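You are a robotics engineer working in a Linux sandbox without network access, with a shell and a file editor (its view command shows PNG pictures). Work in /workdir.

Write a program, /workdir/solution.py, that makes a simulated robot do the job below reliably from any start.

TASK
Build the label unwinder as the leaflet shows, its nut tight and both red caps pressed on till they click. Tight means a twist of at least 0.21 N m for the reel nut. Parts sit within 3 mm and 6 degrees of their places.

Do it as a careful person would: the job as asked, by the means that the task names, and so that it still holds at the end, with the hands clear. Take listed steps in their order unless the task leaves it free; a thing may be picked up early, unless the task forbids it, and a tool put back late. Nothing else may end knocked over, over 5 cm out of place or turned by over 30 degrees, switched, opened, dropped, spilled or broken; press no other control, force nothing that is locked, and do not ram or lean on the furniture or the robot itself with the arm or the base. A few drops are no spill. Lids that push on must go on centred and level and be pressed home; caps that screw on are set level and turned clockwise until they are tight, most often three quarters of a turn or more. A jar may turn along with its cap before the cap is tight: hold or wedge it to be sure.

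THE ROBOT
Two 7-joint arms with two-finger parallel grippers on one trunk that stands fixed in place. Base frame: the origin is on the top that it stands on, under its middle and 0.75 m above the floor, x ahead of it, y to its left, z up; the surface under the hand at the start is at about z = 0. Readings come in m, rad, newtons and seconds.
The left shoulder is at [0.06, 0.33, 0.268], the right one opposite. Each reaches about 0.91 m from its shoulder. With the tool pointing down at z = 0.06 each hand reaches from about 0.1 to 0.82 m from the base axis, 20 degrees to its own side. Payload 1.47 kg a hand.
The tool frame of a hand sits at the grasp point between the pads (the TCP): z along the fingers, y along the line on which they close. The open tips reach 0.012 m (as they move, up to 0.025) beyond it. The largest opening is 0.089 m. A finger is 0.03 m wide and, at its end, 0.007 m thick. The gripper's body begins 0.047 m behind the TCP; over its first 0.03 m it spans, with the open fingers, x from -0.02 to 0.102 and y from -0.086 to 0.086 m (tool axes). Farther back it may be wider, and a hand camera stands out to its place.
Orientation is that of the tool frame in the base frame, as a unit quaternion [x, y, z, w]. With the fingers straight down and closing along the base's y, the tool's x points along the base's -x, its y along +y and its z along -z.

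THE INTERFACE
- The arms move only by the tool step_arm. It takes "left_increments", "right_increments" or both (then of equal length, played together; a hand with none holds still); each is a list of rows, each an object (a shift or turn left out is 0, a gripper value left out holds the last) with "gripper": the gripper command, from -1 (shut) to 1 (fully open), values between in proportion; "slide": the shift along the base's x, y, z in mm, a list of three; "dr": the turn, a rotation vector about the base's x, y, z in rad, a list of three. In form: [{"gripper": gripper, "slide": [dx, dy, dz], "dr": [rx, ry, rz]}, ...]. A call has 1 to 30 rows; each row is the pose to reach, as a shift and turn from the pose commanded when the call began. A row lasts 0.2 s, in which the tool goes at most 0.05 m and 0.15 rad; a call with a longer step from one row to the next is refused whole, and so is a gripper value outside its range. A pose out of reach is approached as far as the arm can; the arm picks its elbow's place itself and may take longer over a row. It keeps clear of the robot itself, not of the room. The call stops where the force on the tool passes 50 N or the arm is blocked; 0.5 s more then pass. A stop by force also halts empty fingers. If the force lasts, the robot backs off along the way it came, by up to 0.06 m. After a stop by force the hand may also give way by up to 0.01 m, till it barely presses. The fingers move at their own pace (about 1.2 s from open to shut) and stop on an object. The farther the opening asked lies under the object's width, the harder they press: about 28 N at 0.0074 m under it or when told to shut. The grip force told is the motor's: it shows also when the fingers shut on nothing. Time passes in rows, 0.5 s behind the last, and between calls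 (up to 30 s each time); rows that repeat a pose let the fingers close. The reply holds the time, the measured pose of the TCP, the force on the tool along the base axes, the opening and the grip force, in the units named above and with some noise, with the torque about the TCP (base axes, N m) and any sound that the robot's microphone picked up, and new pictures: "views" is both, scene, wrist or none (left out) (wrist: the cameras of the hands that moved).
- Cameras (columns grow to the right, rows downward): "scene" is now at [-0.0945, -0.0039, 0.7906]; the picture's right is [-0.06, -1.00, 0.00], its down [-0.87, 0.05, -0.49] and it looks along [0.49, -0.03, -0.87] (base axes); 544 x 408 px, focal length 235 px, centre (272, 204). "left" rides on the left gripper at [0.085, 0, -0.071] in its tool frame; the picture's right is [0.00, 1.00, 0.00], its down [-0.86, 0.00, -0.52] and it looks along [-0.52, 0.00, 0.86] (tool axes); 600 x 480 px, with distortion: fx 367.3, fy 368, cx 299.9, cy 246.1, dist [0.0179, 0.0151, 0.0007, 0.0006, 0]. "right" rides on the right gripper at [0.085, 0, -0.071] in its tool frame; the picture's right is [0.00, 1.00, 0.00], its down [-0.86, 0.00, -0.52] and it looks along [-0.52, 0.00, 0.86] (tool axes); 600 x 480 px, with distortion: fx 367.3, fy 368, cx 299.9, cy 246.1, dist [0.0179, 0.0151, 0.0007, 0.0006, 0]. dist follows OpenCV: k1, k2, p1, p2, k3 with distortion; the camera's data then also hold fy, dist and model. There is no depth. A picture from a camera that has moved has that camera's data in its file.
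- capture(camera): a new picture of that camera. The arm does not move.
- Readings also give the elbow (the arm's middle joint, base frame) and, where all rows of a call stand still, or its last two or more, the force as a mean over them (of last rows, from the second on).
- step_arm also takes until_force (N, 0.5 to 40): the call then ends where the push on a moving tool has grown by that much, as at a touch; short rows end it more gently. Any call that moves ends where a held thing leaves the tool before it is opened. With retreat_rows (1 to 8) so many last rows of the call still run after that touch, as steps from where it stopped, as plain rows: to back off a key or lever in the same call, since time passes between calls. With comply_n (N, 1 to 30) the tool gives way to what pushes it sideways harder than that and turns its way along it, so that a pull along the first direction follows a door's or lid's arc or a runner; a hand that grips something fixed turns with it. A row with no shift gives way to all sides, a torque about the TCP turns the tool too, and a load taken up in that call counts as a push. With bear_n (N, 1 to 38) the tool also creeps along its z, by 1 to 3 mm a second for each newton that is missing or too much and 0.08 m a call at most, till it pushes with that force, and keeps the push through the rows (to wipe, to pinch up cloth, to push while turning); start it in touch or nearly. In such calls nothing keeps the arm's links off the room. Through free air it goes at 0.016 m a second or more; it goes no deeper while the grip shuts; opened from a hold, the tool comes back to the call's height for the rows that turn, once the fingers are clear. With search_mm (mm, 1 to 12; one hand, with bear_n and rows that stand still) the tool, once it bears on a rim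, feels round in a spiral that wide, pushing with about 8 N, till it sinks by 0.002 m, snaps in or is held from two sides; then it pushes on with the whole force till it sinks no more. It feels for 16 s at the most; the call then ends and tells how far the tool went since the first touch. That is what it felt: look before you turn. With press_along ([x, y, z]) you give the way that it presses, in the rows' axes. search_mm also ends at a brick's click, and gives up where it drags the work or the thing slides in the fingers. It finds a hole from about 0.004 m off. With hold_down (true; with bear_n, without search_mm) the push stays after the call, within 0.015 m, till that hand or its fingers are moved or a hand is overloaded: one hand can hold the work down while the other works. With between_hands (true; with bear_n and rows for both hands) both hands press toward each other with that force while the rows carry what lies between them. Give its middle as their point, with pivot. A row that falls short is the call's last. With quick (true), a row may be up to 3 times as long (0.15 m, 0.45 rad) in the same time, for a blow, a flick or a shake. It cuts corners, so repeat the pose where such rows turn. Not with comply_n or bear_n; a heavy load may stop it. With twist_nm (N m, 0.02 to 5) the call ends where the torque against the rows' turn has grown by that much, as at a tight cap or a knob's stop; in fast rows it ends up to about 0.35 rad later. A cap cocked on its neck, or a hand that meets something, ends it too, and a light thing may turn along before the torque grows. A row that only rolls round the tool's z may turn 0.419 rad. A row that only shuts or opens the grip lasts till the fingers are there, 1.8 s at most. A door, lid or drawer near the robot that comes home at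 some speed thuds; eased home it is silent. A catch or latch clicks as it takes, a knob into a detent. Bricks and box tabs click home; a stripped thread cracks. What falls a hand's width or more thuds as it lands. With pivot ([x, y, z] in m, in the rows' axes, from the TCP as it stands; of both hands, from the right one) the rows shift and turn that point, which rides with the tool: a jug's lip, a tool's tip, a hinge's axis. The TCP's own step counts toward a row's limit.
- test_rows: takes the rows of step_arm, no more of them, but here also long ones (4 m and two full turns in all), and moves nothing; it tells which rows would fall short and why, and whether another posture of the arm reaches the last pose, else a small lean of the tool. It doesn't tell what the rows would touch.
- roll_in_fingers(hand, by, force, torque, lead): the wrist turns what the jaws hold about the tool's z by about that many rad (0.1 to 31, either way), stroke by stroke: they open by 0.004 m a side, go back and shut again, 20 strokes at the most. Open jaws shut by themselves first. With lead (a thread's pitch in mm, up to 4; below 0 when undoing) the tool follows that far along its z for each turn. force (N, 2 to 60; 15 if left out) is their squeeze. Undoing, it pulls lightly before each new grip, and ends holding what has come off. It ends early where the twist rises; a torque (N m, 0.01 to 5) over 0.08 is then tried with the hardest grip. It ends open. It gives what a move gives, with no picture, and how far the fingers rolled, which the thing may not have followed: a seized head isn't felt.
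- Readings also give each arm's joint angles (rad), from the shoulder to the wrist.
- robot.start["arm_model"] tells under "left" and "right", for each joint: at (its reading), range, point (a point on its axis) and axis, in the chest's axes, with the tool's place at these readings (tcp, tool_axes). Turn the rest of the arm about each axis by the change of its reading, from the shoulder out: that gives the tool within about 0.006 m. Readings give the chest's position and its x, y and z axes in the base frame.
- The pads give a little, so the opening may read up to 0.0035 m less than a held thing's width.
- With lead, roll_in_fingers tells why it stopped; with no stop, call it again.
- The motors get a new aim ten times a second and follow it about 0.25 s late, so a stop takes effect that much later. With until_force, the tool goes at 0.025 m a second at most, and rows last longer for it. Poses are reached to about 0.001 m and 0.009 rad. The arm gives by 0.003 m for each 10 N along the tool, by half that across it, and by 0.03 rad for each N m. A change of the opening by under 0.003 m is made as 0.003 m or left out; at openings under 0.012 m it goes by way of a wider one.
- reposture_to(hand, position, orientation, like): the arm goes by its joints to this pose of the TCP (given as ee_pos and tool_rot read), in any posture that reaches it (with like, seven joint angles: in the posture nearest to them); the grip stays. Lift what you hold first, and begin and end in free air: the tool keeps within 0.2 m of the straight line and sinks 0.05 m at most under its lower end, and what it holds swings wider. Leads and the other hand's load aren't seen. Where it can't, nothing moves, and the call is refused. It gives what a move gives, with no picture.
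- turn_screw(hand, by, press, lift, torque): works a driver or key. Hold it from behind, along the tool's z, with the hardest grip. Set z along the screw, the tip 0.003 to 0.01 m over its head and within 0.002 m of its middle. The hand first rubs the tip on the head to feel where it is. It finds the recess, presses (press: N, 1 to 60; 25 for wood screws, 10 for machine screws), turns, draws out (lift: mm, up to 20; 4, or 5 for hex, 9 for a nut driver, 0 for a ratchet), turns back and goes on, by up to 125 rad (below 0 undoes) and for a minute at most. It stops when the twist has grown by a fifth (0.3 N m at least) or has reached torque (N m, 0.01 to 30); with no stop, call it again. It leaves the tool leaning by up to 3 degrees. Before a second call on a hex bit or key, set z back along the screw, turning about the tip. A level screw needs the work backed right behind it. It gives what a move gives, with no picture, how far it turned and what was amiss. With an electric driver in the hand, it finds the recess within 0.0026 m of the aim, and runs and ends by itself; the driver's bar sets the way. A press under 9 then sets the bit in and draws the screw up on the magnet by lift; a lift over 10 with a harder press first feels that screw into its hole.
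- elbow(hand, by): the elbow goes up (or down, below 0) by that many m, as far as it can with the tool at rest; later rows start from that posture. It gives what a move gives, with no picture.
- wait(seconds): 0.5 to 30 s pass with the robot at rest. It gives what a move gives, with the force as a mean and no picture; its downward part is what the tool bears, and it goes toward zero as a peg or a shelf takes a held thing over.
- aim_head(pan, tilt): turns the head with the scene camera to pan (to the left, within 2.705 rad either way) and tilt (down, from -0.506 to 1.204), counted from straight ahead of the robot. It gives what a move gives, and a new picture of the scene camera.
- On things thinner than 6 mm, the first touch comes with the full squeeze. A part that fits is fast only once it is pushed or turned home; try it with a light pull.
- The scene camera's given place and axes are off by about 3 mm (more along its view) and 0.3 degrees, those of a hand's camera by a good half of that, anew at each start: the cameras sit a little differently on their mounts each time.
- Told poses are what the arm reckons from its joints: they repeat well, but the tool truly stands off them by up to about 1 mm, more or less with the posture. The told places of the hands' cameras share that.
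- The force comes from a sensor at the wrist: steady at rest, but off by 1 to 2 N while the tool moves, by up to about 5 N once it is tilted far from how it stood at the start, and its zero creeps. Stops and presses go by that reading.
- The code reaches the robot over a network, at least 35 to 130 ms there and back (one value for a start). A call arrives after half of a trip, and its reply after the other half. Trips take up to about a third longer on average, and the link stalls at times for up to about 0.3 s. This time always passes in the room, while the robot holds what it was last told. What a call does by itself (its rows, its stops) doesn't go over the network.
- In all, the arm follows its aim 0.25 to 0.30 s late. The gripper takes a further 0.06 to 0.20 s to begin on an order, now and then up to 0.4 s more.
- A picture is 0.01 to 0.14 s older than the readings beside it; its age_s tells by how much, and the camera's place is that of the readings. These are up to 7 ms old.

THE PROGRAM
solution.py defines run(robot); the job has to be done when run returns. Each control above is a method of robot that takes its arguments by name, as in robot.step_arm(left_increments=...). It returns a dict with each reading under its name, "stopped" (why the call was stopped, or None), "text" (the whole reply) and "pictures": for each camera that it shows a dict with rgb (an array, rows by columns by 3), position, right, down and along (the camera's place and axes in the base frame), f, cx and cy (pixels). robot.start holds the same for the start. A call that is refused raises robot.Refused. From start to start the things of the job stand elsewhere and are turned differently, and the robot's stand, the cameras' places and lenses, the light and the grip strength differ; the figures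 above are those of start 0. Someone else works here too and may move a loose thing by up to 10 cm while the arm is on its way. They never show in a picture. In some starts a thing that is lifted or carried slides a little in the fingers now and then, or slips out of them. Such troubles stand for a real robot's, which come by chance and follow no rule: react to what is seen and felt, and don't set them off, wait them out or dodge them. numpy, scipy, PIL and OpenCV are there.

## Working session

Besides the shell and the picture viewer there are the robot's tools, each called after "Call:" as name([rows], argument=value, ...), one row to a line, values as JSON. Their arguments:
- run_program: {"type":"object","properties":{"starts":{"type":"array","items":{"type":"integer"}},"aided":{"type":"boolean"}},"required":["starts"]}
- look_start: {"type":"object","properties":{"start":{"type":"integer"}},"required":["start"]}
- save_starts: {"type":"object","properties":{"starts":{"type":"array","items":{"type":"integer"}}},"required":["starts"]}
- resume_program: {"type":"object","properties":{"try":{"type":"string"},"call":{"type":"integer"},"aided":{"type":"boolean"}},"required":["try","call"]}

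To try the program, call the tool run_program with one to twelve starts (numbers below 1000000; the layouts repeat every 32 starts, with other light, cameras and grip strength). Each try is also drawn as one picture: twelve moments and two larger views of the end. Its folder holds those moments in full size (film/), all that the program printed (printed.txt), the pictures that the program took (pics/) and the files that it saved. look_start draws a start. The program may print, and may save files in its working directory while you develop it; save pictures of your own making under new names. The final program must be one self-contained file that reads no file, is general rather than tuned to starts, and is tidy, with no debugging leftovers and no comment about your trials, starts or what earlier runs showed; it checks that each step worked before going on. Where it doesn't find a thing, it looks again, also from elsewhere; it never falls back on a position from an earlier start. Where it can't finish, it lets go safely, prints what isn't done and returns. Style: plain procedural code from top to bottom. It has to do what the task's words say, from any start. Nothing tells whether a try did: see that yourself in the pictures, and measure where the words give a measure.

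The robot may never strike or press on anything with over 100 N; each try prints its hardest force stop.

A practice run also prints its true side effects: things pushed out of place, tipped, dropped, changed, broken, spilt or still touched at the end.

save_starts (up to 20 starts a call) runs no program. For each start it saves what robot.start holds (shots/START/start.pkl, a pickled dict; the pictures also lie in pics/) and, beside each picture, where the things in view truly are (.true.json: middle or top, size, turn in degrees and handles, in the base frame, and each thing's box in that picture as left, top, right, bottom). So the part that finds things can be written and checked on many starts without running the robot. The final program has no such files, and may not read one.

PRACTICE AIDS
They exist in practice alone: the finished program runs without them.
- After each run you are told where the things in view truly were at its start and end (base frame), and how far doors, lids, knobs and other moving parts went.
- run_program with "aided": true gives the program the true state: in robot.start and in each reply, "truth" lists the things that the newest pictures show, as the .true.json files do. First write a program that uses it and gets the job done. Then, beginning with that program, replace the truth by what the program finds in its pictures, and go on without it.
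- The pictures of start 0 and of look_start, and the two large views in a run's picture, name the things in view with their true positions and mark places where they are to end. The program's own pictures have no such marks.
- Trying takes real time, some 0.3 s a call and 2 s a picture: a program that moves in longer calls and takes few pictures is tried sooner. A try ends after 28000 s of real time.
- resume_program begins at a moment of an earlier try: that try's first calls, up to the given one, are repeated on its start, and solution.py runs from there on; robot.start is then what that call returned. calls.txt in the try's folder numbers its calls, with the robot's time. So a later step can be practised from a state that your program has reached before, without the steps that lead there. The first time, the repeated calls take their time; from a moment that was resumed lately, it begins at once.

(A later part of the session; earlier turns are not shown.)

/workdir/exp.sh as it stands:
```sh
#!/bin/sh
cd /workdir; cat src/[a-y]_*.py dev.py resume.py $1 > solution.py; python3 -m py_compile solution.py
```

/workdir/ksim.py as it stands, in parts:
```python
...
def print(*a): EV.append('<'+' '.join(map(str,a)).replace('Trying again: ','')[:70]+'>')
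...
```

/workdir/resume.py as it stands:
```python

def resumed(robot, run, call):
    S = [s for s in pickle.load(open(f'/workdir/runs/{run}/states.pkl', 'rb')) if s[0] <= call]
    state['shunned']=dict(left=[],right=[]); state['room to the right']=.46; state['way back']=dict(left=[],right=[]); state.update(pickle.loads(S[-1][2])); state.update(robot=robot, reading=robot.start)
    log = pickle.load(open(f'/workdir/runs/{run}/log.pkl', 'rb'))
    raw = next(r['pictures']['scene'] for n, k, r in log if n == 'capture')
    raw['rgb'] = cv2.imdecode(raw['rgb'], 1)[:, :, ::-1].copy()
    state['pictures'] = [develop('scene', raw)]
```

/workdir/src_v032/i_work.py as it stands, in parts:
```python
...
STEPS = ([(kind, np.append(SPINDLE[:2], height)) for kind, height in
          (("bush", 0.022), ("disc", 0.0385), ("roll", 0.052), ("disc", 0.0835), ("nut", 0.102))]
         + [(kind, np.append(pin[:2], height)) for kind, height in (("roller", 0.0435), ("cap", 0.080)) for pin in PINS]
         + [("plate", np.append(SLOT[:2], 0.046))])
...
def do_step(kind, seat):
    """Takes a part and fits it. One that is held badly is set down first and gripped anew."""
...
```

```bash
cd /workdir && sed -n '/plan roll/,/confirm/p' runs/032_start374/notes.txt | cut -c1-150; cat > e9.py <<'E'

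def _run(robot):
    resumed(robot, '031_start343', 40)
    do_step(*STEPS[0]); print('done')
E
./exp.sh e9.py
```

```text
62 plan roll [286.8 249.6  29. ] ax[0.0, -0.0, 1.0] s=0.79 right True 0 [ 0.  0. 20.] 0.072 0.04081
65 hover roll s=0.79 d=[0.5 0.  0.1] rot=[0.1 0.1 0. ]
65 ends roll 2.875 0
68 grip right [ 0.4 -0.3  0.1] 0.0547 None
71 load roll s=0.72 d=[-0.3  0.5 -0.1] rot=[ 0.   0.2 -0. ]
73 load roll s=0.66 d=[ 0.3 -0.  -0. ] rot=[-0.  -0.1  0. ]
73 base base s=0.75 d=[-0.  -0.2 -0.6] rot=[ 0.1  0.1 -0.1]
78 left 0.00731 [ 0.8 -0.3 70.7] [0.1, -0.3, 0.4]
80 left 0.00731 [ 0.7 -0.3 70.7] [0.0, -0.5, 0.8]
81 search [-0.8 -1.3 70.4] 
82 left 0.00741 [-1.2 -0.6 70.6] [1.9, -1.1, 0.8]
83 search [-1.9  0.7 70.6] 
84 left 0.00741 [-1.7  0.7 70.6] [1.0, -0.3, 0.8]
85 search [-2.   0.6 70.5] 
86 left 0.00741 [-1.6  0.3 70.6] [0.5, 0.0, 0.7]
87 Trying again: the roll did not go on.
89 load roll s=0.67 d=[ 0.6 -0.2  4.7] rot=[-0.   0.1  0. ]
89 base base s=0.78 d=[-0.2  0.2 -0. ] rot=[0. 0. 0.]
94 left 0.02037 [ 0.7 -0.4 57.6] [0.1, -0.2, 0.4]
96 left 0.02027 [ 0.7 -0.5 57.7] [-0.1, -0.5, 0.7]
97 search [ 0.2 -0.  75.8] ): it sank and bears again, or is held from two sides; the commanded p
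98 left 0.002171 [ 0.1  0.1 75.8] [-0.4, -0.5, 0.7]
101 confirm 0.8003 0.7491 [-0.3  0.4  1.2] -81.54
180 plan roller [ 369.9 -192.3   19.2] ax[-0.14, 0.93, 0.35] s=0.83 right False 135 [-4.  0. 20.] 0.036 4.02
183 hover roller s=0.73 d=[-0.1  0.4 -0. ] rot=[-0.  -0.   0.1]
186 grip right [ 0.1  0.  -0.4] 0.0184 None
189 load roller s=0.57 d=[-0.  -0.   0.7] rot=[ 0.   0.1 -0. ]
189 set down [233.5 -89.7  39.2] -45 0 0.6194
201 inspect roller [225.7 -74.4  27.5] ax[0.0, -0.0, 1.0] s=0.75
201 plan roller [225.7 -74.4  27.5] ax[0.0, -0.0, 1.0] s=0.75 right True 0 [-0.  0. 30.] 0.036 0.001672
204 hover roller s=0.80 d=[-0.  -0.1  0.3] rot=[ 0.1  0.2 -0. ]
207 grip right [0.1 0.3 0.1] 0.0195 None
210 load roller s=0.77 d=[ 0.3  0.3 -0.6] rot=[ 0.2  0.3 -0. ]
212 load roller s=0.77 d=[ 0.2 -0.  -0.1] rot=[ 0.1  0.1 -0. ]
212 base base s=0.71 d=[0.1 0.5 0.1] rot=[-0.1 -0.  -0.1]
217 left 0.001295 [ 0.1 -0.4 65.7] [-0.8, -0.9, 2.8]
220 confirm 0.8969 0.7527 [-0.4 -0.   2.3] -81.71
225 plan roller [ 482.1 -217.1   35.5] ax[-0.0, -0.0, 1.0] s=0.75 right True 0 [-0.  0. 32.] 0.036 0.02201
228 hover roller s=0.85 d=[ 0.1 -0.5  0.1] rot=[0.  0.1 0. ]
231 grip right [ 0.5 -0.4 -0.3] 0.02 None
234 load roller s=0.70 d=[-0.2  0.1  0.3] rot=[ 0.2  0.4 -0. ]
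236 load roller s=0.72 d=[-0.2 -0.1 -0.5] rot=[ 0.1  0.  -0. ]
236 base base s=0.77 d=[ 0.1 -0.   0.1] rot=[-0.1  0.1 -0. ]
241 left 0.001269 [ 0.2 -0.2 65.7] [-0.6, -0.8, 2.7]
244 confirm 0.8922 0.7615 [-0.5  0.2  1.2] -81.77
```

Call:
resume_program(try="031_start343", call=39)

```text
start 343: the program ran to its end; ended at 191 s after 70 calls; force stops 0; side effects: none; picture: runs/033_start343/film.png
truly, at the start (base frame, m): unwinder base middle [0.321, -0.173, 0.054], turned 62.0 degrees; reel disc middle [0.182, 0.154, 0.019], turned -49.0 degrees; reel disc middle [0.261, 0.064, 0.019], turned -49.0 degrees; pickup label roll middle [0.108, 0.09, 0.029], turned -49.0 degrees; brass bush middle [0.123, -0.05, 0.006], turned 32.0 degrees; guide roller middle [0.525, -0.328, 0.036], turned 166.0 degrees; guide roller middle [0.494, -0.172, 0.009], turned 40.0 degrees; peel plate middle [0.591, -0.342, 0.038], turned -50.0 degrees; reel nut middle [0.459, -0.244, 0.009], turned -125.0 degrees; pin cap middle [0.641, -0.333, 0.008], turned 131.0 degrees; pin cap middle [0.549, -0.428, 0.008], turned -143.0 degrees; unwinder leaflet middle [0.523, 0.025, 0.133], turned -49.0 degrees; right window handle middle [0.564, 0.242, 0.527], turned to 0.0 degrees (shut 0.0, open 90.0); guide board middle [0.521, -0.322, 0.012], turned -50.0 degrees; reel board middle [0.191, 0.083, 0.004], turned -49.0 degrees
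truly, at the end (base frame, m): unwinder base middle [0.321, -0.173, 0.054], turned 62.0 degrees; reel disc middle [0.182, 0.154, 0.019], turned -49.0 degrees; reel disc middle [0.261, 0.064, 0.019], turned -49.0 degrees; pickup label roll middle [0.108, 0.09, 0.029], turned -49.0 degrees; brass bush middle [0.298, -0.217, 0.022], turned 24.0 degrees; guide roller middle [0.494, -0.172, 0.009], turned 40.0 degrees; reel nut middle [0.459, -0.244, 0.009], turned -125.0 degrees; guide board middle [0.521, -0.322, 0.012], turned -50.0 degrees; unwinder leaflet middle [0.523, 0.025, 0.133], turned -49.0 degrees; reel board middle [0.191, 0.083, 0.004], turned -49.0 degrees
truly, parts that move: right window handle turns from 0 (shut) to 90 (open) degrees: 0 at the start, 0 to 0 on the way, 0 at the end
done
```

```bash
cd /workdir && cat final.sh && ./final.sh && wc -l solution.py && awk 'length>120' solution.py | head && grep -n "note\|open(\|pickle\|truth\|imwrite\|start [0-9]" solution.py | head -20; python3 -m pyflakes solution.py 2>&1 | head
```

```text
#!/bin/sh
cd /workdir; cat src/[a-y]_*.py | grep -v '^ *note(' > solution.py; python3 -m py_compile solution.py; wc -l solution.py
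1825 solution.py
1825 solution.py
1127:    """Looks at a loose part closely from two sides and notes its pose. Forgets it if it isn't there."""
1147:    """Measures a board and notes the parts on and round it that are still missing."""
1518:    """Opens the fingers a little; the part is noted where it was left."""
1766:    """The hand that holds a part, if any. A part that has slipped out of a hand is noted as astray."""
python3.13: No module named pyflakes
```

```bash
cd /workdir && sed -n 1,520p solution.py
```

```text
"""Builds the label unwinder: bush, disc, roll, disc, nut, two rollers, two caps and the peel plate."""
import functools
import itertools

import cv2
import numpy as np
from scipy.spatial.transform import Rotation

HANDS = ("left", "right")
UP = np.array([0.0, 0.0, 1.0])

# What is known at the moment: the robot, its last readings and the things found so far.
state = {}


class Trouble(Exception):
    """Something did not work, and may be tried again."""


class Failure(Exception):
    """The job cannot be finished."""


# ---------------------------------------------------------------- geometry

def length(v):
    return np.sqrt(np.einsum("...i,...i", v, v))


def unit(v):
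    return np.asarray(v, float) / np.maximum(length(v), 1e-12)[..., None]


def turn(vector):
    return Rotation.from_rotvec(vector).as_matrix()


def turn_between(start, end):
    return Rotation.from_matrix(end @ np.swapaxes(start, -1, -2)).as_rotvec()


def wrap(angle):
    return (angle + np.pi) % (2 * np.pi) - np.pi


def heading(angle):
    return np.stack([np.cos(angle), np.sin(angle), np.zeros_like(angle)], -1)


def bearing(v):
    return np.arctan2(v[..., 1], v[..., 0])


def apply(matrices, vectors):
    return np.einsum("...ij,...j->...i", matrices, vectors)


def hand_frame(yaw, lean=0.0):
    """The tool pointing down with its camera towards yaw; a positive lean raises the camera's side."""
    side = heading(yaw)
    x = np.cos(lean) * side + np.sin(lean) * UP
    z = np.sin(lean) * side - np.cos(lean) * UP
    return np.column_stack([x, np.cross(z, x), z])


def frame_along(axis):
    """A frame whose z is the axis and whose y is level (or a frame for each row of axes)."""
    z = unit(axis)
    y = heading(bearing(z) + np.pi / 2)
    return np.stack([np.cross(y, z), y, z], -1)


def box(low, high):
    low, high = np.array(low, float), np.array(high, float)
    return dict(centre=(low + high) / 2, frame=np.eye(3), half=(high - low) / 2, round=False)


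def drum(radius, low, high, x=0.0, y=0.0):
    return dict(box([x - radius, y - radius, low], [x + radius, y + radius, high]), round=True)


def rod(start, end, radius):
    start, end = np.array(start, float), np.array(end, float)
    half = np.array([radius, radius, length(end - start) / 2])
    return dict(centre=(start + end) / 2, frame=frame_along(end - start), half=half, round=True)


def placed(solids, place, frame):
    return [dict(s, centre=place + frame @ s["centre"], frame=frame @ s["frame"]) for s in solids]


def in_axes_of(solid, vectors):
    """The x, y and z of the vectors along a solid's axes, as three arrays."""
    return (solid["frame"].T @ vectors.reshape(-1, 3).T).reshape((3,) + vectors.shape[:-1])


def distance_to(points, solids):
    """The distance of each point from the nearest solid, negative inside."""
    nearest = np.full(points.shape[:-1], 1.0)
    for solid in solids:
        x, y, z = (np.abs(a - b) for a, b in zip(in_axes_of(solid, points), solid["centre"] @ solid["frame"]))
        extents = (z, np.sqrt(x * x + y * y)) if solid["round"] else (z, y, x)
        beyond = np.array([extent - half for extent, half in zip(extents, solid["half"][::-1])])
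        nearest = np.minimum(nearest, np.sqrt(np.sum(np.maximum(beyond, 0) ** 2, 0)) + np.minimum(beyond.max(0), 0))
    return nearest


def hidden(eye, points, solids, shrink=0.0003):
    """Whether a solid stands between the eye and each point."""
    blocked = np.zeros(np.broadcast_shapes(np.shape(eye), points.shape)[:-1], bool)
    for solid in solids:
        half = solid["half"] - shrink
        start = (eye - solid["centre"]) @ solid["frame"]
        ray = (points - eye) @ solid["frame"] + 1e-12
        first, second = (-half - start) / ray, (half - start) / ray
        enter, leave = np.minimum(first, second).max(-1), np.maximum(first, second).min(-1)
        if solid["round"]:
            a = np.sum(ray[..., :2] ** 2, -1)
            b = np.sum(ray[..., :2] * start[..., :2], -1)
            root = np.sqrt(np.maximum(b * b - a * (np.sum(start[..., :2] ** 2, -1) - half[0] ** 2), 0))
            enter, leave = np.maximum(enter, (-b - root) / a), np.minimum(leave, (-b + root) / a)
        blocked |= (enter < leave) & (enter < 1) & (leave > 0)
    return blocked


# ---------------------------------------------------------------- the things of the job (m, in their own axes)

BOARD_TOP = 0.008
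BASE_TOP = 0.016
SPINDLE = np.array([-0.050, 0.0, 0.108])
PINS = np.array([[0.060, -0.022, 0.082], [0.035, 0.032, 0.082]])
SLOT = np.array([0.100, 0.029, 0.034])
PLATE_IN_RACK = np.array([0.060, 0.040, 0.038])
LEAFLET_SLOPE = np.arctan2(0.265, 0.185)

BOARDS = ("reel board", "guide board")

SHAPES = {
    "bush": [drum(0.016, -0.006, 0.006)],
    "disc": [drum(0.048, -0.0105, -0.0075), drum(0.012, -0.0075, 0.0105)],
    "roll": [drum(0.028, -0.021, 0.021)],
    "nut": [drum(0.0095, -0.008, -0.003), drum(0.0138, -0.003, 0.008)],
    "roller": [drum(0.010, -0.0275, 0.0275)],
    "cap": [drum(0.008, -0.008, 0.006)],
    "plate": [box([-0.0017, -0.0217, -0.030], [0.0017, 0.0217, 0.0297])],
    "base": [box([-0.115, -0.065, 0.0075], [0.115, 0.065, 0.0145]),
             drum(0.0039, BASE_TOP, 0.1073, *SPINDLE[:2]), drum(0.0031, 0.1073, SPINDLE[2], *SPINDLE[:2]),
             drum(0.0029, BASE_TOP, 0.081, *PINS[0, :2]), drum(0.0029, BASE_TOP, 0.081, *PINS[1, :2]),
             box(SLOT - [0.0077, 0.0268, SLOT[2] - BASE_TOP], SLOT + [0.0077, 0.0268, 0])],
    "reel board": [box([-0.120, -0.095, 0], [0.120, 0.095, BOARD_TOP])],
    "guide board": [box([-0.090, -0.075, 0], [0.090, 0.075, BOARD_TOP]),
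                    drum(0.0024, BOARD_TOP, 0.024, -0.055, 0.040), drum(0.0024, BOARD_TOP, 0.024, 0.0, 0.040),
                    box([0.0514, 0.0123, BOARD_TOP], [0.0568, 0.0677, 0.0218]),
                    box([0.0632, 0.0123, BOARD_TOP], [0.0686, 0.0677, 0.0218])],
    "leaflet": placed([box([-0.21, 0, -0.16], [0.21, 0.32, 0])], 0.0055 * UP, turn([LEAFLET_SLOPE, 0, 0])),
}

# Edges that lie within a face: bores, the roll's core and the slots.
OPENINGS = {
    "bush": [drum(0.0044, z, z) for z in (-0.006, 0.006)],
    "disc": [drum(0.0044, z, z) for z in (-0.0105, 0.0105)],
    "roll": [drum(0.0126, z, z) for z in (-0.021, 0.021)],
    "nut": [drum(0.0041, z, z) for z in (-0.008, 0.008)],
    "roller": [drum(0.0034, z, z) for z in (-0.0275, 0.0275)],
    "cap": [drum(0.003, -0.008, -0.008)],
    "base": [box(SLOT - [0.00265, 0.0226, 0], SLOT + [0.00265, 0.0226, 0])],
}

# What a part may rest on. The disc is taken as thicker than it is, so that nothing seems to pass through it.
FLATS = {"base": box([-0.115, -0.065, 0], [0.115, 0.065, BASE_TOP]), "disc": drum(0.048, -0.0175, -0.0075),
         **{board: SHAPES[board][0] for board in BOARDS}}

TABLE = box([-2, -2, -1], [2, 2, 0])
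SHOULDERS = {"left": np.array([0.06, 0.33, 0.268]), "right": np.array([0.06, -0.33, 0.268])}
HEAD = box([-0.17, -0.07, 0.70], [-0.05, 0.07, 0.85])
TRUNK = [drum(0.053, 0, 0.08), box([-0.11, -0.026, 0.075], [0.072, 0.026, 0.11]),
         rod([0, 0, 0.11], [-0.107, 0, 0.70], 0.022),
         drum(0.065, 0, 0.30, *SHOULDERS["left"][:2]), drum(0.065, 0, 0.30, *SHOULDERS["right"][:2])]
# The robot lets no hand come as close as this to the feet of its arms.
KEEP_OUT = [drum(0.084, 0, 0.15, *shoulder[:2]) for shoulder in SHOULDERS.values()]


def thing(kind, place, frame, **more):
    return dict(kind=kind, place=np.array(place, float), frame=frame, **more)


def body(item):
    return placed(SHAPES[item["kind"]], item["place"], item["frame"])


def point_of(item, local):
    return item["place"] + item["frame"] @ local


def known(kind):
    return [item for item in state["things"] if item["kind"] == kind]


def fitted():
    return [item for item in state["things"] if "seat" in item]


def others(skip):
    return [item for item in state["things"] if not any(item is other for other in skip)]


def bodies(skip=()):
    return [solid for item in others(skip) for solid in body(item)]


def within(solids, middle, radius):
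    return [solid for solid in solids if distance_to(middle, [solid]) < radius]


def covers(skip, middle, radius):
    """The solids round a place that may stand in front of something: all but the flat boards."""
    standing = [solid for item in others(skip) for solid in body(item)[item["kind"] in BOARDS:]]
    return within(standing + TRUNK, middle, radius)


def floors(skip=()):
    """The flat things that parts rest on: the table, the boards, the base's slab and level discs."""
    return [TABLE] + [placed([FLATS[item["kind"]]], item["place"], item["frame"])[0]
                      for item in others(skip) if item["kind"] in FLATS and item["frame"][2, 2] > 0.999]


def top_of(solid):
    return solid["centre"][2] + solid["half"][2]


def ground(points, skip=()):
    """The height of the uppermost flat thing at each point's place."""
    return np.max([top_of(solid) * (distance_to(points * [1, 1, 0] + solid["centre"] * UP, [solid]) < 0)
                   for solid in floors(skip)], 0)


def walls():
    """The room closes in behind the leaflet and to the right of the work, though not where a part has stood."""
    for leaflet in known("leaflet"):
        def local(point):
            return (point - leaflet["place"]) @ leaflet["frame"]
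        back = max(0.17, local(SHOULDERS["left"])[1] + 0.125)
        beyond_parts = [local(item["place"])[0] + 0.085 for item in state["things"] if item.get("sure")]
        state["room to the right"] = max([state["room to the right"]] + beyond_parts)
        right = max(state["room to the right"], local(SHOULDERS["right"])[0] + 0.24)
        return placed([box([-2, back, 0], [2, 2, 2]), box([right, -2, 0], [2, 2, 2])],
                      leaflet["place"], leaflet["frame"])
    return []


# ---------------------------------------------------------------- the arms as a model

PARKED = np.array([0.6, -0.18, 0.0, 0.7, 0.0, np.pi - 0.52])


def chain(hand, joints):
    """For rows of joint angles: the TCP, the tool's axes, and each joint's point and axis."""
    model = state["arm_model"][hand]
    joints = np.atleast_2d(joints)
    rot = np.tile(np.eye(3), (len(joints), 1, 1))
    origin = np.tile(state["chest"], (len(joints), 1))
    points, axes = [], []
    for point, axis, change in zip(np.array(model["point"]), unit(model["axis"]), (joints - model["at"]).T):
        points.append(rot @ point + origin)
        axes.append(rot @ axis)
        rot = rot @ turn(change[:, None] * axis)
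        origin = points[-1] - rot @ point
    tool_axes = Rotation.from_matrix(np.array(model["tool_axes"]).T).as_matrix()
    return rot @ model["tcp"] + origin, rot @ tool_axes, np.stack(points, 1), np.stack(axes, 1)


def converge(hand, joints, places, frames, rounds, free=np.ones(7)):
    """Least-change joint steps towards the poses, as the arm itself takes them. Also gives the miss."""
    joints = np.array(np.atleast_2d(joints), float)
    for _ in range(rounds):
        tcp, rot, points, axes = chain(hand, joints)
        miss = np.concatenate([places - tcp, turn_between(rot, frames)], 1)
        jacobian = np.concatenate([np.cross(axes, tcp[:, None] - points), axes], 2) * free[:, None]
        normal = np.swapaxes(jacobian, 1, 2) @ jacobian + 1e-5 * np.eye(6)
        step = (jacobian @ np.linalg.solve(normal, miss[..., None]))[..., 0]
        joints += step / np.maximum(1, np.abs(step).max(1, keepdims=True) / 0.4)
    return joints, length(miss)


def elbow_up(hand, places, frames):
    """Joint angles with the elbow on top for each pose; nan where there are none."""
    places = np.atleast_2d(places)
    frames = np.reshape(frames, (-1, 3, 3))
    _, _, points, axes = chain(hand, np.zeros(7))
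    joints = np.tile([0.0, 0.0, 0.0, 2.0, 0.0, np.pi - 2.0, 0.0], (len(places), 1))
    joints[:, 0] = bearing(places - 0.25 * frames[:, :, 2] - points[0, 0]) * axes[0, 0, 2]
    _, rot, _, axes = chain(hand, joints)
    joints[:, 6] = np.sum(turn_between(rot, frames) * axes[:, 6], 1)
    joints, miss = converge(hand, joints, places, frames, 14, np.array([1, 1, 0, 1, 1, 1, 1.0]))
    joints[:, 6] = wrap(joints[:, 6])
    joints[miss > 1e-3] = np.nan
    return joints


def comfortable(joints):
    """Postures well inside the joints' ranges, where the elbow has no cause to swing out."""
    low = np.array([-2.8, -1.25, -2.8, 0.65, -2.6, 0.15, -2.85])
    high = np.array([2.8, 1.7, 2.8, 3.07, 2.6, 2.9, 2.85])
    return np.all((joints > low) & (joints < high), -1)


def tip_reach(opening):
    """How far the fingertips stand out beyond the TCP; they move on an arc."""
    return np.sqrt(0.055 ** 2 - (opening / 2 - 0.010) ** 2) - 0.030


def hand_balls(opening):
    """The hand as balls in the tool's axes: rows of x, y, z and radius."""
    tip, half = tip_reach(opening), opening / 2
    finger = [[x, half + 0.0035, tip - z, 0.0035] for x in np.linspace(-0.0115, 0.0115, 5) for z in (0.0035, 0.0085)]
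    finger += [[x, half + y, tip - 0.001, 0.001] for x in (-0.014, 0.014) for y in (0.001, 0.006)]
    finger += [[x, half + 0.007, tip - z, 0.007] for x in (-0.008, 0, 0.008) for z in (0.016, 0.024, 0.032, 0.040)]
    knuckle = np.array([0, half + 0.012, tip - 0.053, 0.015])
    link = np.array([0, 0.045 + 0.73 * half, -0.037 - 0.65 * half, 0.011])
    palm = [[x, y, -0.055, 0.008] for x in (-0.013, 0.013) for y in (0.012, 0.036)]
    plug = [[-0.047, 0.009, z, 0.0105] for z in (-0.087, -0.108)]
    side = np.array(finger + [knuckle, (knuckle + link) / 2, link] + palm + plug
                    + [[0, 0.033, -0.069, 0.022], [0, 0.016, -0.10, 0.04]])
    middle = [[0, 0, -0.069, 0.022], [0.05, 0, -0.10, 0.02], [0.087, 0, -0.078, 0.025],
              [0, 0, -0.14, 0.05], [0, 0, -0.19, 0.05], [0, 0, -0.247, 0.055]]
    return np.vstack([side, side * [1, -1, 1, 1], middle])


@functools.cache
def skin(kind):
    """Points on the outside of a part, in its own axes."""
    points = []
    for solid in SHAPES[kind]:
        if solid["round"]:
            ring = heading(np.linspace(0, 2 * np.pi, 8 + int(solid["half"][0] / 0.002), endpoint=False))
        else:
            ring = np.array([[x, y, 0] for x in (-1, 1) for y in np.linspace(-1, 1, 5)])
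        for level in np.linspace(-1, 1, 2 + int(solid["half"][2] / 0.006)):
            points.append(solid["centre"] + (ring + level * UP) * solid["half"])
    return np.vstack(points)


def load_balls(load):
    """A held part, whose place and frame are given in the tool's axes, as balls without size."""
    points = load["place"] + skin(load["kind"]) @ load["frame"].T
    return np.column_stack([points, np.zeros(len(points))])


def carried_balls(hand):
    balls = hand_balls(state["reading"][hand + "_opening"])
    load = state["load"][hand]
    return np.vstack([balls, load_balls(load)]) if load else balls


def balls_gap(places, frames, balls, solids):
    centres = places[..., None, :] + balls[:, :3] @ np.swapaxes(frames, -1, -2)
    return (distance_to(centres, solids) - balls[:, 3]).min(-1)


def other_arm(hand, joints):
    """The arm on the other side as solids, when it stands at these joint angles."""
    tcp, rot, points, axes = (value[0] for value in chain(HANDS[hand == "left"], joints))
    return [rod(points[1] - 0.115 * axes[1], points[1] + 0.115 * axes[1], 0.065), rod(points[1], points[3], 0.09),
            rod(points[3], points[5], 0.09), rod(tcp - 0.28 * rot[:, 2], tcp, 0.09)]


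def obstacles(hand, skip=()):
    """All that this hand must keep off: the table, the things, the walls, the trunk and the parked other arm."""
    return [TABLE] + bodies(skip) + walls() + TRUNK + KEEP_OUT + [HEAD] + other_arm(hand, np.append(PARKED, 0))


def arm_gap(hand, joints, balls, solids):
    """The least distance of arm, hand and load from the solids, for each row of joint angles."""
    tcp, rot, points, _ = chain(hand, joints)
    elbow, wrist = points[:, 3], points[:, 5]
    links = np.stack([elbow + share * (wrist - elbow) for share in (0, 0.25, 0.5, 0.75, 1)], 1)
    gap = (distance_to(links, solids) - [0.10, 0.10, 0.085, 0.07, 0.065]).min(-1)
    return np.minimum(gap, balls_gap(tcp, rot, balls, solids))


def postures(hand, places, frames, balls, solids):
    """The elbow-up posture for each pose and its gap from the solids; the gap is -1 where there is none."""
    joints = elbow_up(hand, places, frames)
    gaps = np.full(len(joints), -1.0)
    fine = comfortable(joints)
    if fine.any():
        gaps[fine] = arm_gap(hand, joints[fine], balls, solids)
    return joints, gaps


# ---------------------------------------------------------------- moving

FULL_OPENING = 0.0887
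# The arms travel over this layer, in which something may stand that they do not know of.
CLUTTER = box([-2, -2, -1], [2, 2, 0.05])


def command(name, **arguments):
    try:
        reply = getattr(state["robot"], name)(**arguments)
    except state["robot"].Refused as refusal:
        raise Trouble(f"{name} was refused ({refusal})") from refusal
    if "left_ee_pos" in reply:
        state["reading"] = reply
    state["clicked"] |= any(sound in str(reply.get("heard")) for sound in ("snap", "click"))
    return reply


def joints_of(hand):
    return np.array(state["reading"][hand + "_joint angles"])


def pose_of(hand):
    reading = state["reading"]
    return np.array(reading[hand + "_ee_pos"]), Rotation.from_quat(reading[hand + "_tool_rot"]).as_matrix()


def opening_of(hand):
    return state["reading"][hand + "_opening"]


def play(hand, rows, **options):
    return command("step_arm", **{hand + "_increments": rows}, **options)


def shift(hand, offset, spin=(0, 0, 0), step=0.03, rest=0, **options):
    """Moves the tool by an offset and a turn, in rows of at most `step`, with some rows at rest behind them."""
    count = int(np.clip(np.ceil(max(length(offset) / step, length(spin) / 0.12)), 1, 30 - rest))
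    shares = np.minimum(np.arange(1, count + rest + 1) / count, 1)
    rows = [dict(slide=(1000 * share * np.array(offset)).tolist(), dr=(share * np.array(spin)).tolist())
            for share in shares]
    return play(hand, rows, **options)


def glide(hand, place, frame, **options):
    """Moves the tool straight to a pose."""
    now, facing = pose_of(hand)
    return shift(hand, place - now, turn_between(facing, frame), **options)


def set_opening(hand, opening):
    return play(hand, [dict(gripper=float(np.clip(2 * opening / FULL_OPENING - 1, -1, 1)))])


def raised(hand, joints, height):
    tcp, rot, _, _ = chain(hand, joints)
    return converge(hand, joints, tcp + max(0, height - tcp[0, 2]) * UP, rot, 8)[0][0]


def keeps_off(hand, path, solids, margin=0.02):
    """Whether a path of postures stays clear of the solids or, near its ends, at least draws away from them."""
    tcp, gaps = chain(hand, path)[0], arm_gap(hand, path, carried_balls(hand), solids)
    leeway = np.minimum(gaps[0] + 10 * margin * length(tcp - tcp[0]), gaps[-1] + 10 * margin * length(tcp - tcp[-1]))
    return np.all(gaps > np.minimum(leeway - 0.003, margin))


def detours(start, goal):
    """Pairs of postures, alike but for the first joint, that may lie on the way between two; shortest way first."""
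    pans = [(pan, pan) for pan in (start[0], goal[0], 0.2, 0.6, 0.9)] + [(start[0], goal[0])]
    pans += [(0.7, goal[0]), (start[0], 0.7)]
    pairs = np.array([[[pan, lift, 0, bend, 0, np.pi - lift - bend, (start[6] + goal[6]) / 2] for pan in pair]
                      for pair in pans for lift in (-0.2, -0.45, -0.7) for bend in (2.8, 2.45, 2.1, 1.4, 0.7)])
    pairs = pairs[comfortable(pairs).all(1)]
    return sorted(pairs, key=lambda pair: length(np.diff([start, *pair, goal], axis=0)).sum())


def route(hand, goal):
    """Postures to pass through on the way to the goal, so that nothing is touched; None if there is no way."""
    start = joints_of(hand)
    solids = obstacles(hand) + other_arm(hand, joints_of(HANDS[hand == "left"]))
    top = chain(hand, np.array([start, goal]))[0][:, 2].max()

    def first_clear(ways, margin):
        for stops in ways:
            legs = zip(stops, stops[1:])
            path = np.vstack([np.linspace(a, b, 4 + int(np.abs(b - a).max() / 0.04)) for a, b in legs])
            if all(map(comfortable, stops[1:-1])) and keeps_off(hand, path, [CLUTTER], margin):
                if keeps_off(hand, path, solids, margin):
                    return stops[1:]
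        return None

    lifts = [(raised(hand, start, height), raised(hand, goal, height))
             for height in (top + 0.001, top + 0.05, 0.2, 0.27, 0.35)]
    plain = [[]] + [stops for up, down in lifts for stops in ([up], [down], [up, down])]
    exits = [[]] + [[up] for up, _ in lifts[2:4]] + [state["way back"][hand]]
    entries = [[]] + [[down] for _, down in lifts[2:4]]
    for margin in (0.02, 0.008):
        way = first_clear([[start, *stops, goal] for stops in plain], margin)
        if way:
            return way
        for near, far in detours(start, goal):
            if arm_gap(hand, np.linspace(near, far, 30), carried_balls(hand), solids + [CLUTTER]).min() > margin:
                out = first_clear([[start, *stops, near] for stops in exits], margin)
                back = out and first_clear([[far, *stops, goal] for stops in entries], margin)
                if back:
                    return out + [far] + back
    return None


def swing(hand, goal):
    """Goes by the joints straight to a posture, in two halves if the tool's path bulges."""
    start = joints_of(hand)
    tcp, rot, _, _ = chain(hand, np.linspace(start, goal, 9))
    if np.abs(goal - start).max() < 0.01:
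        return
    if length(tcp - np.linspace(tcp[0], tcp[-1], 9)).max() > 0.15 or tcp[:, 2].min() < tcp[[0, -1], 2].min() - 0.035:
        swing(hand, (start + goal) / 2)
    reply = command("reposture_to", hand=hand, position=tcp[-1].tolist(),
                    orientation=Rotation.from_matrix(rot[-1]).as_quat().tolist(), like=goal.tolist())
    if reply["stopped"] or length(pose_of(hand)[0] - tcp[-1]) > 0.01:
        raise Trouble(f"the {hand} arm did not get through: {reply['stopped']}")


def travel(hand, goal):
    """Takes the arm to a posture. One that it cannot get to is shunned from then on."""
    state["shunned"][hand].append(goal)
    way = route(hand, goal)
    if way is None:
        raise Trouble(f"no clear way for the {hand} arm")
    for stop in way:
```

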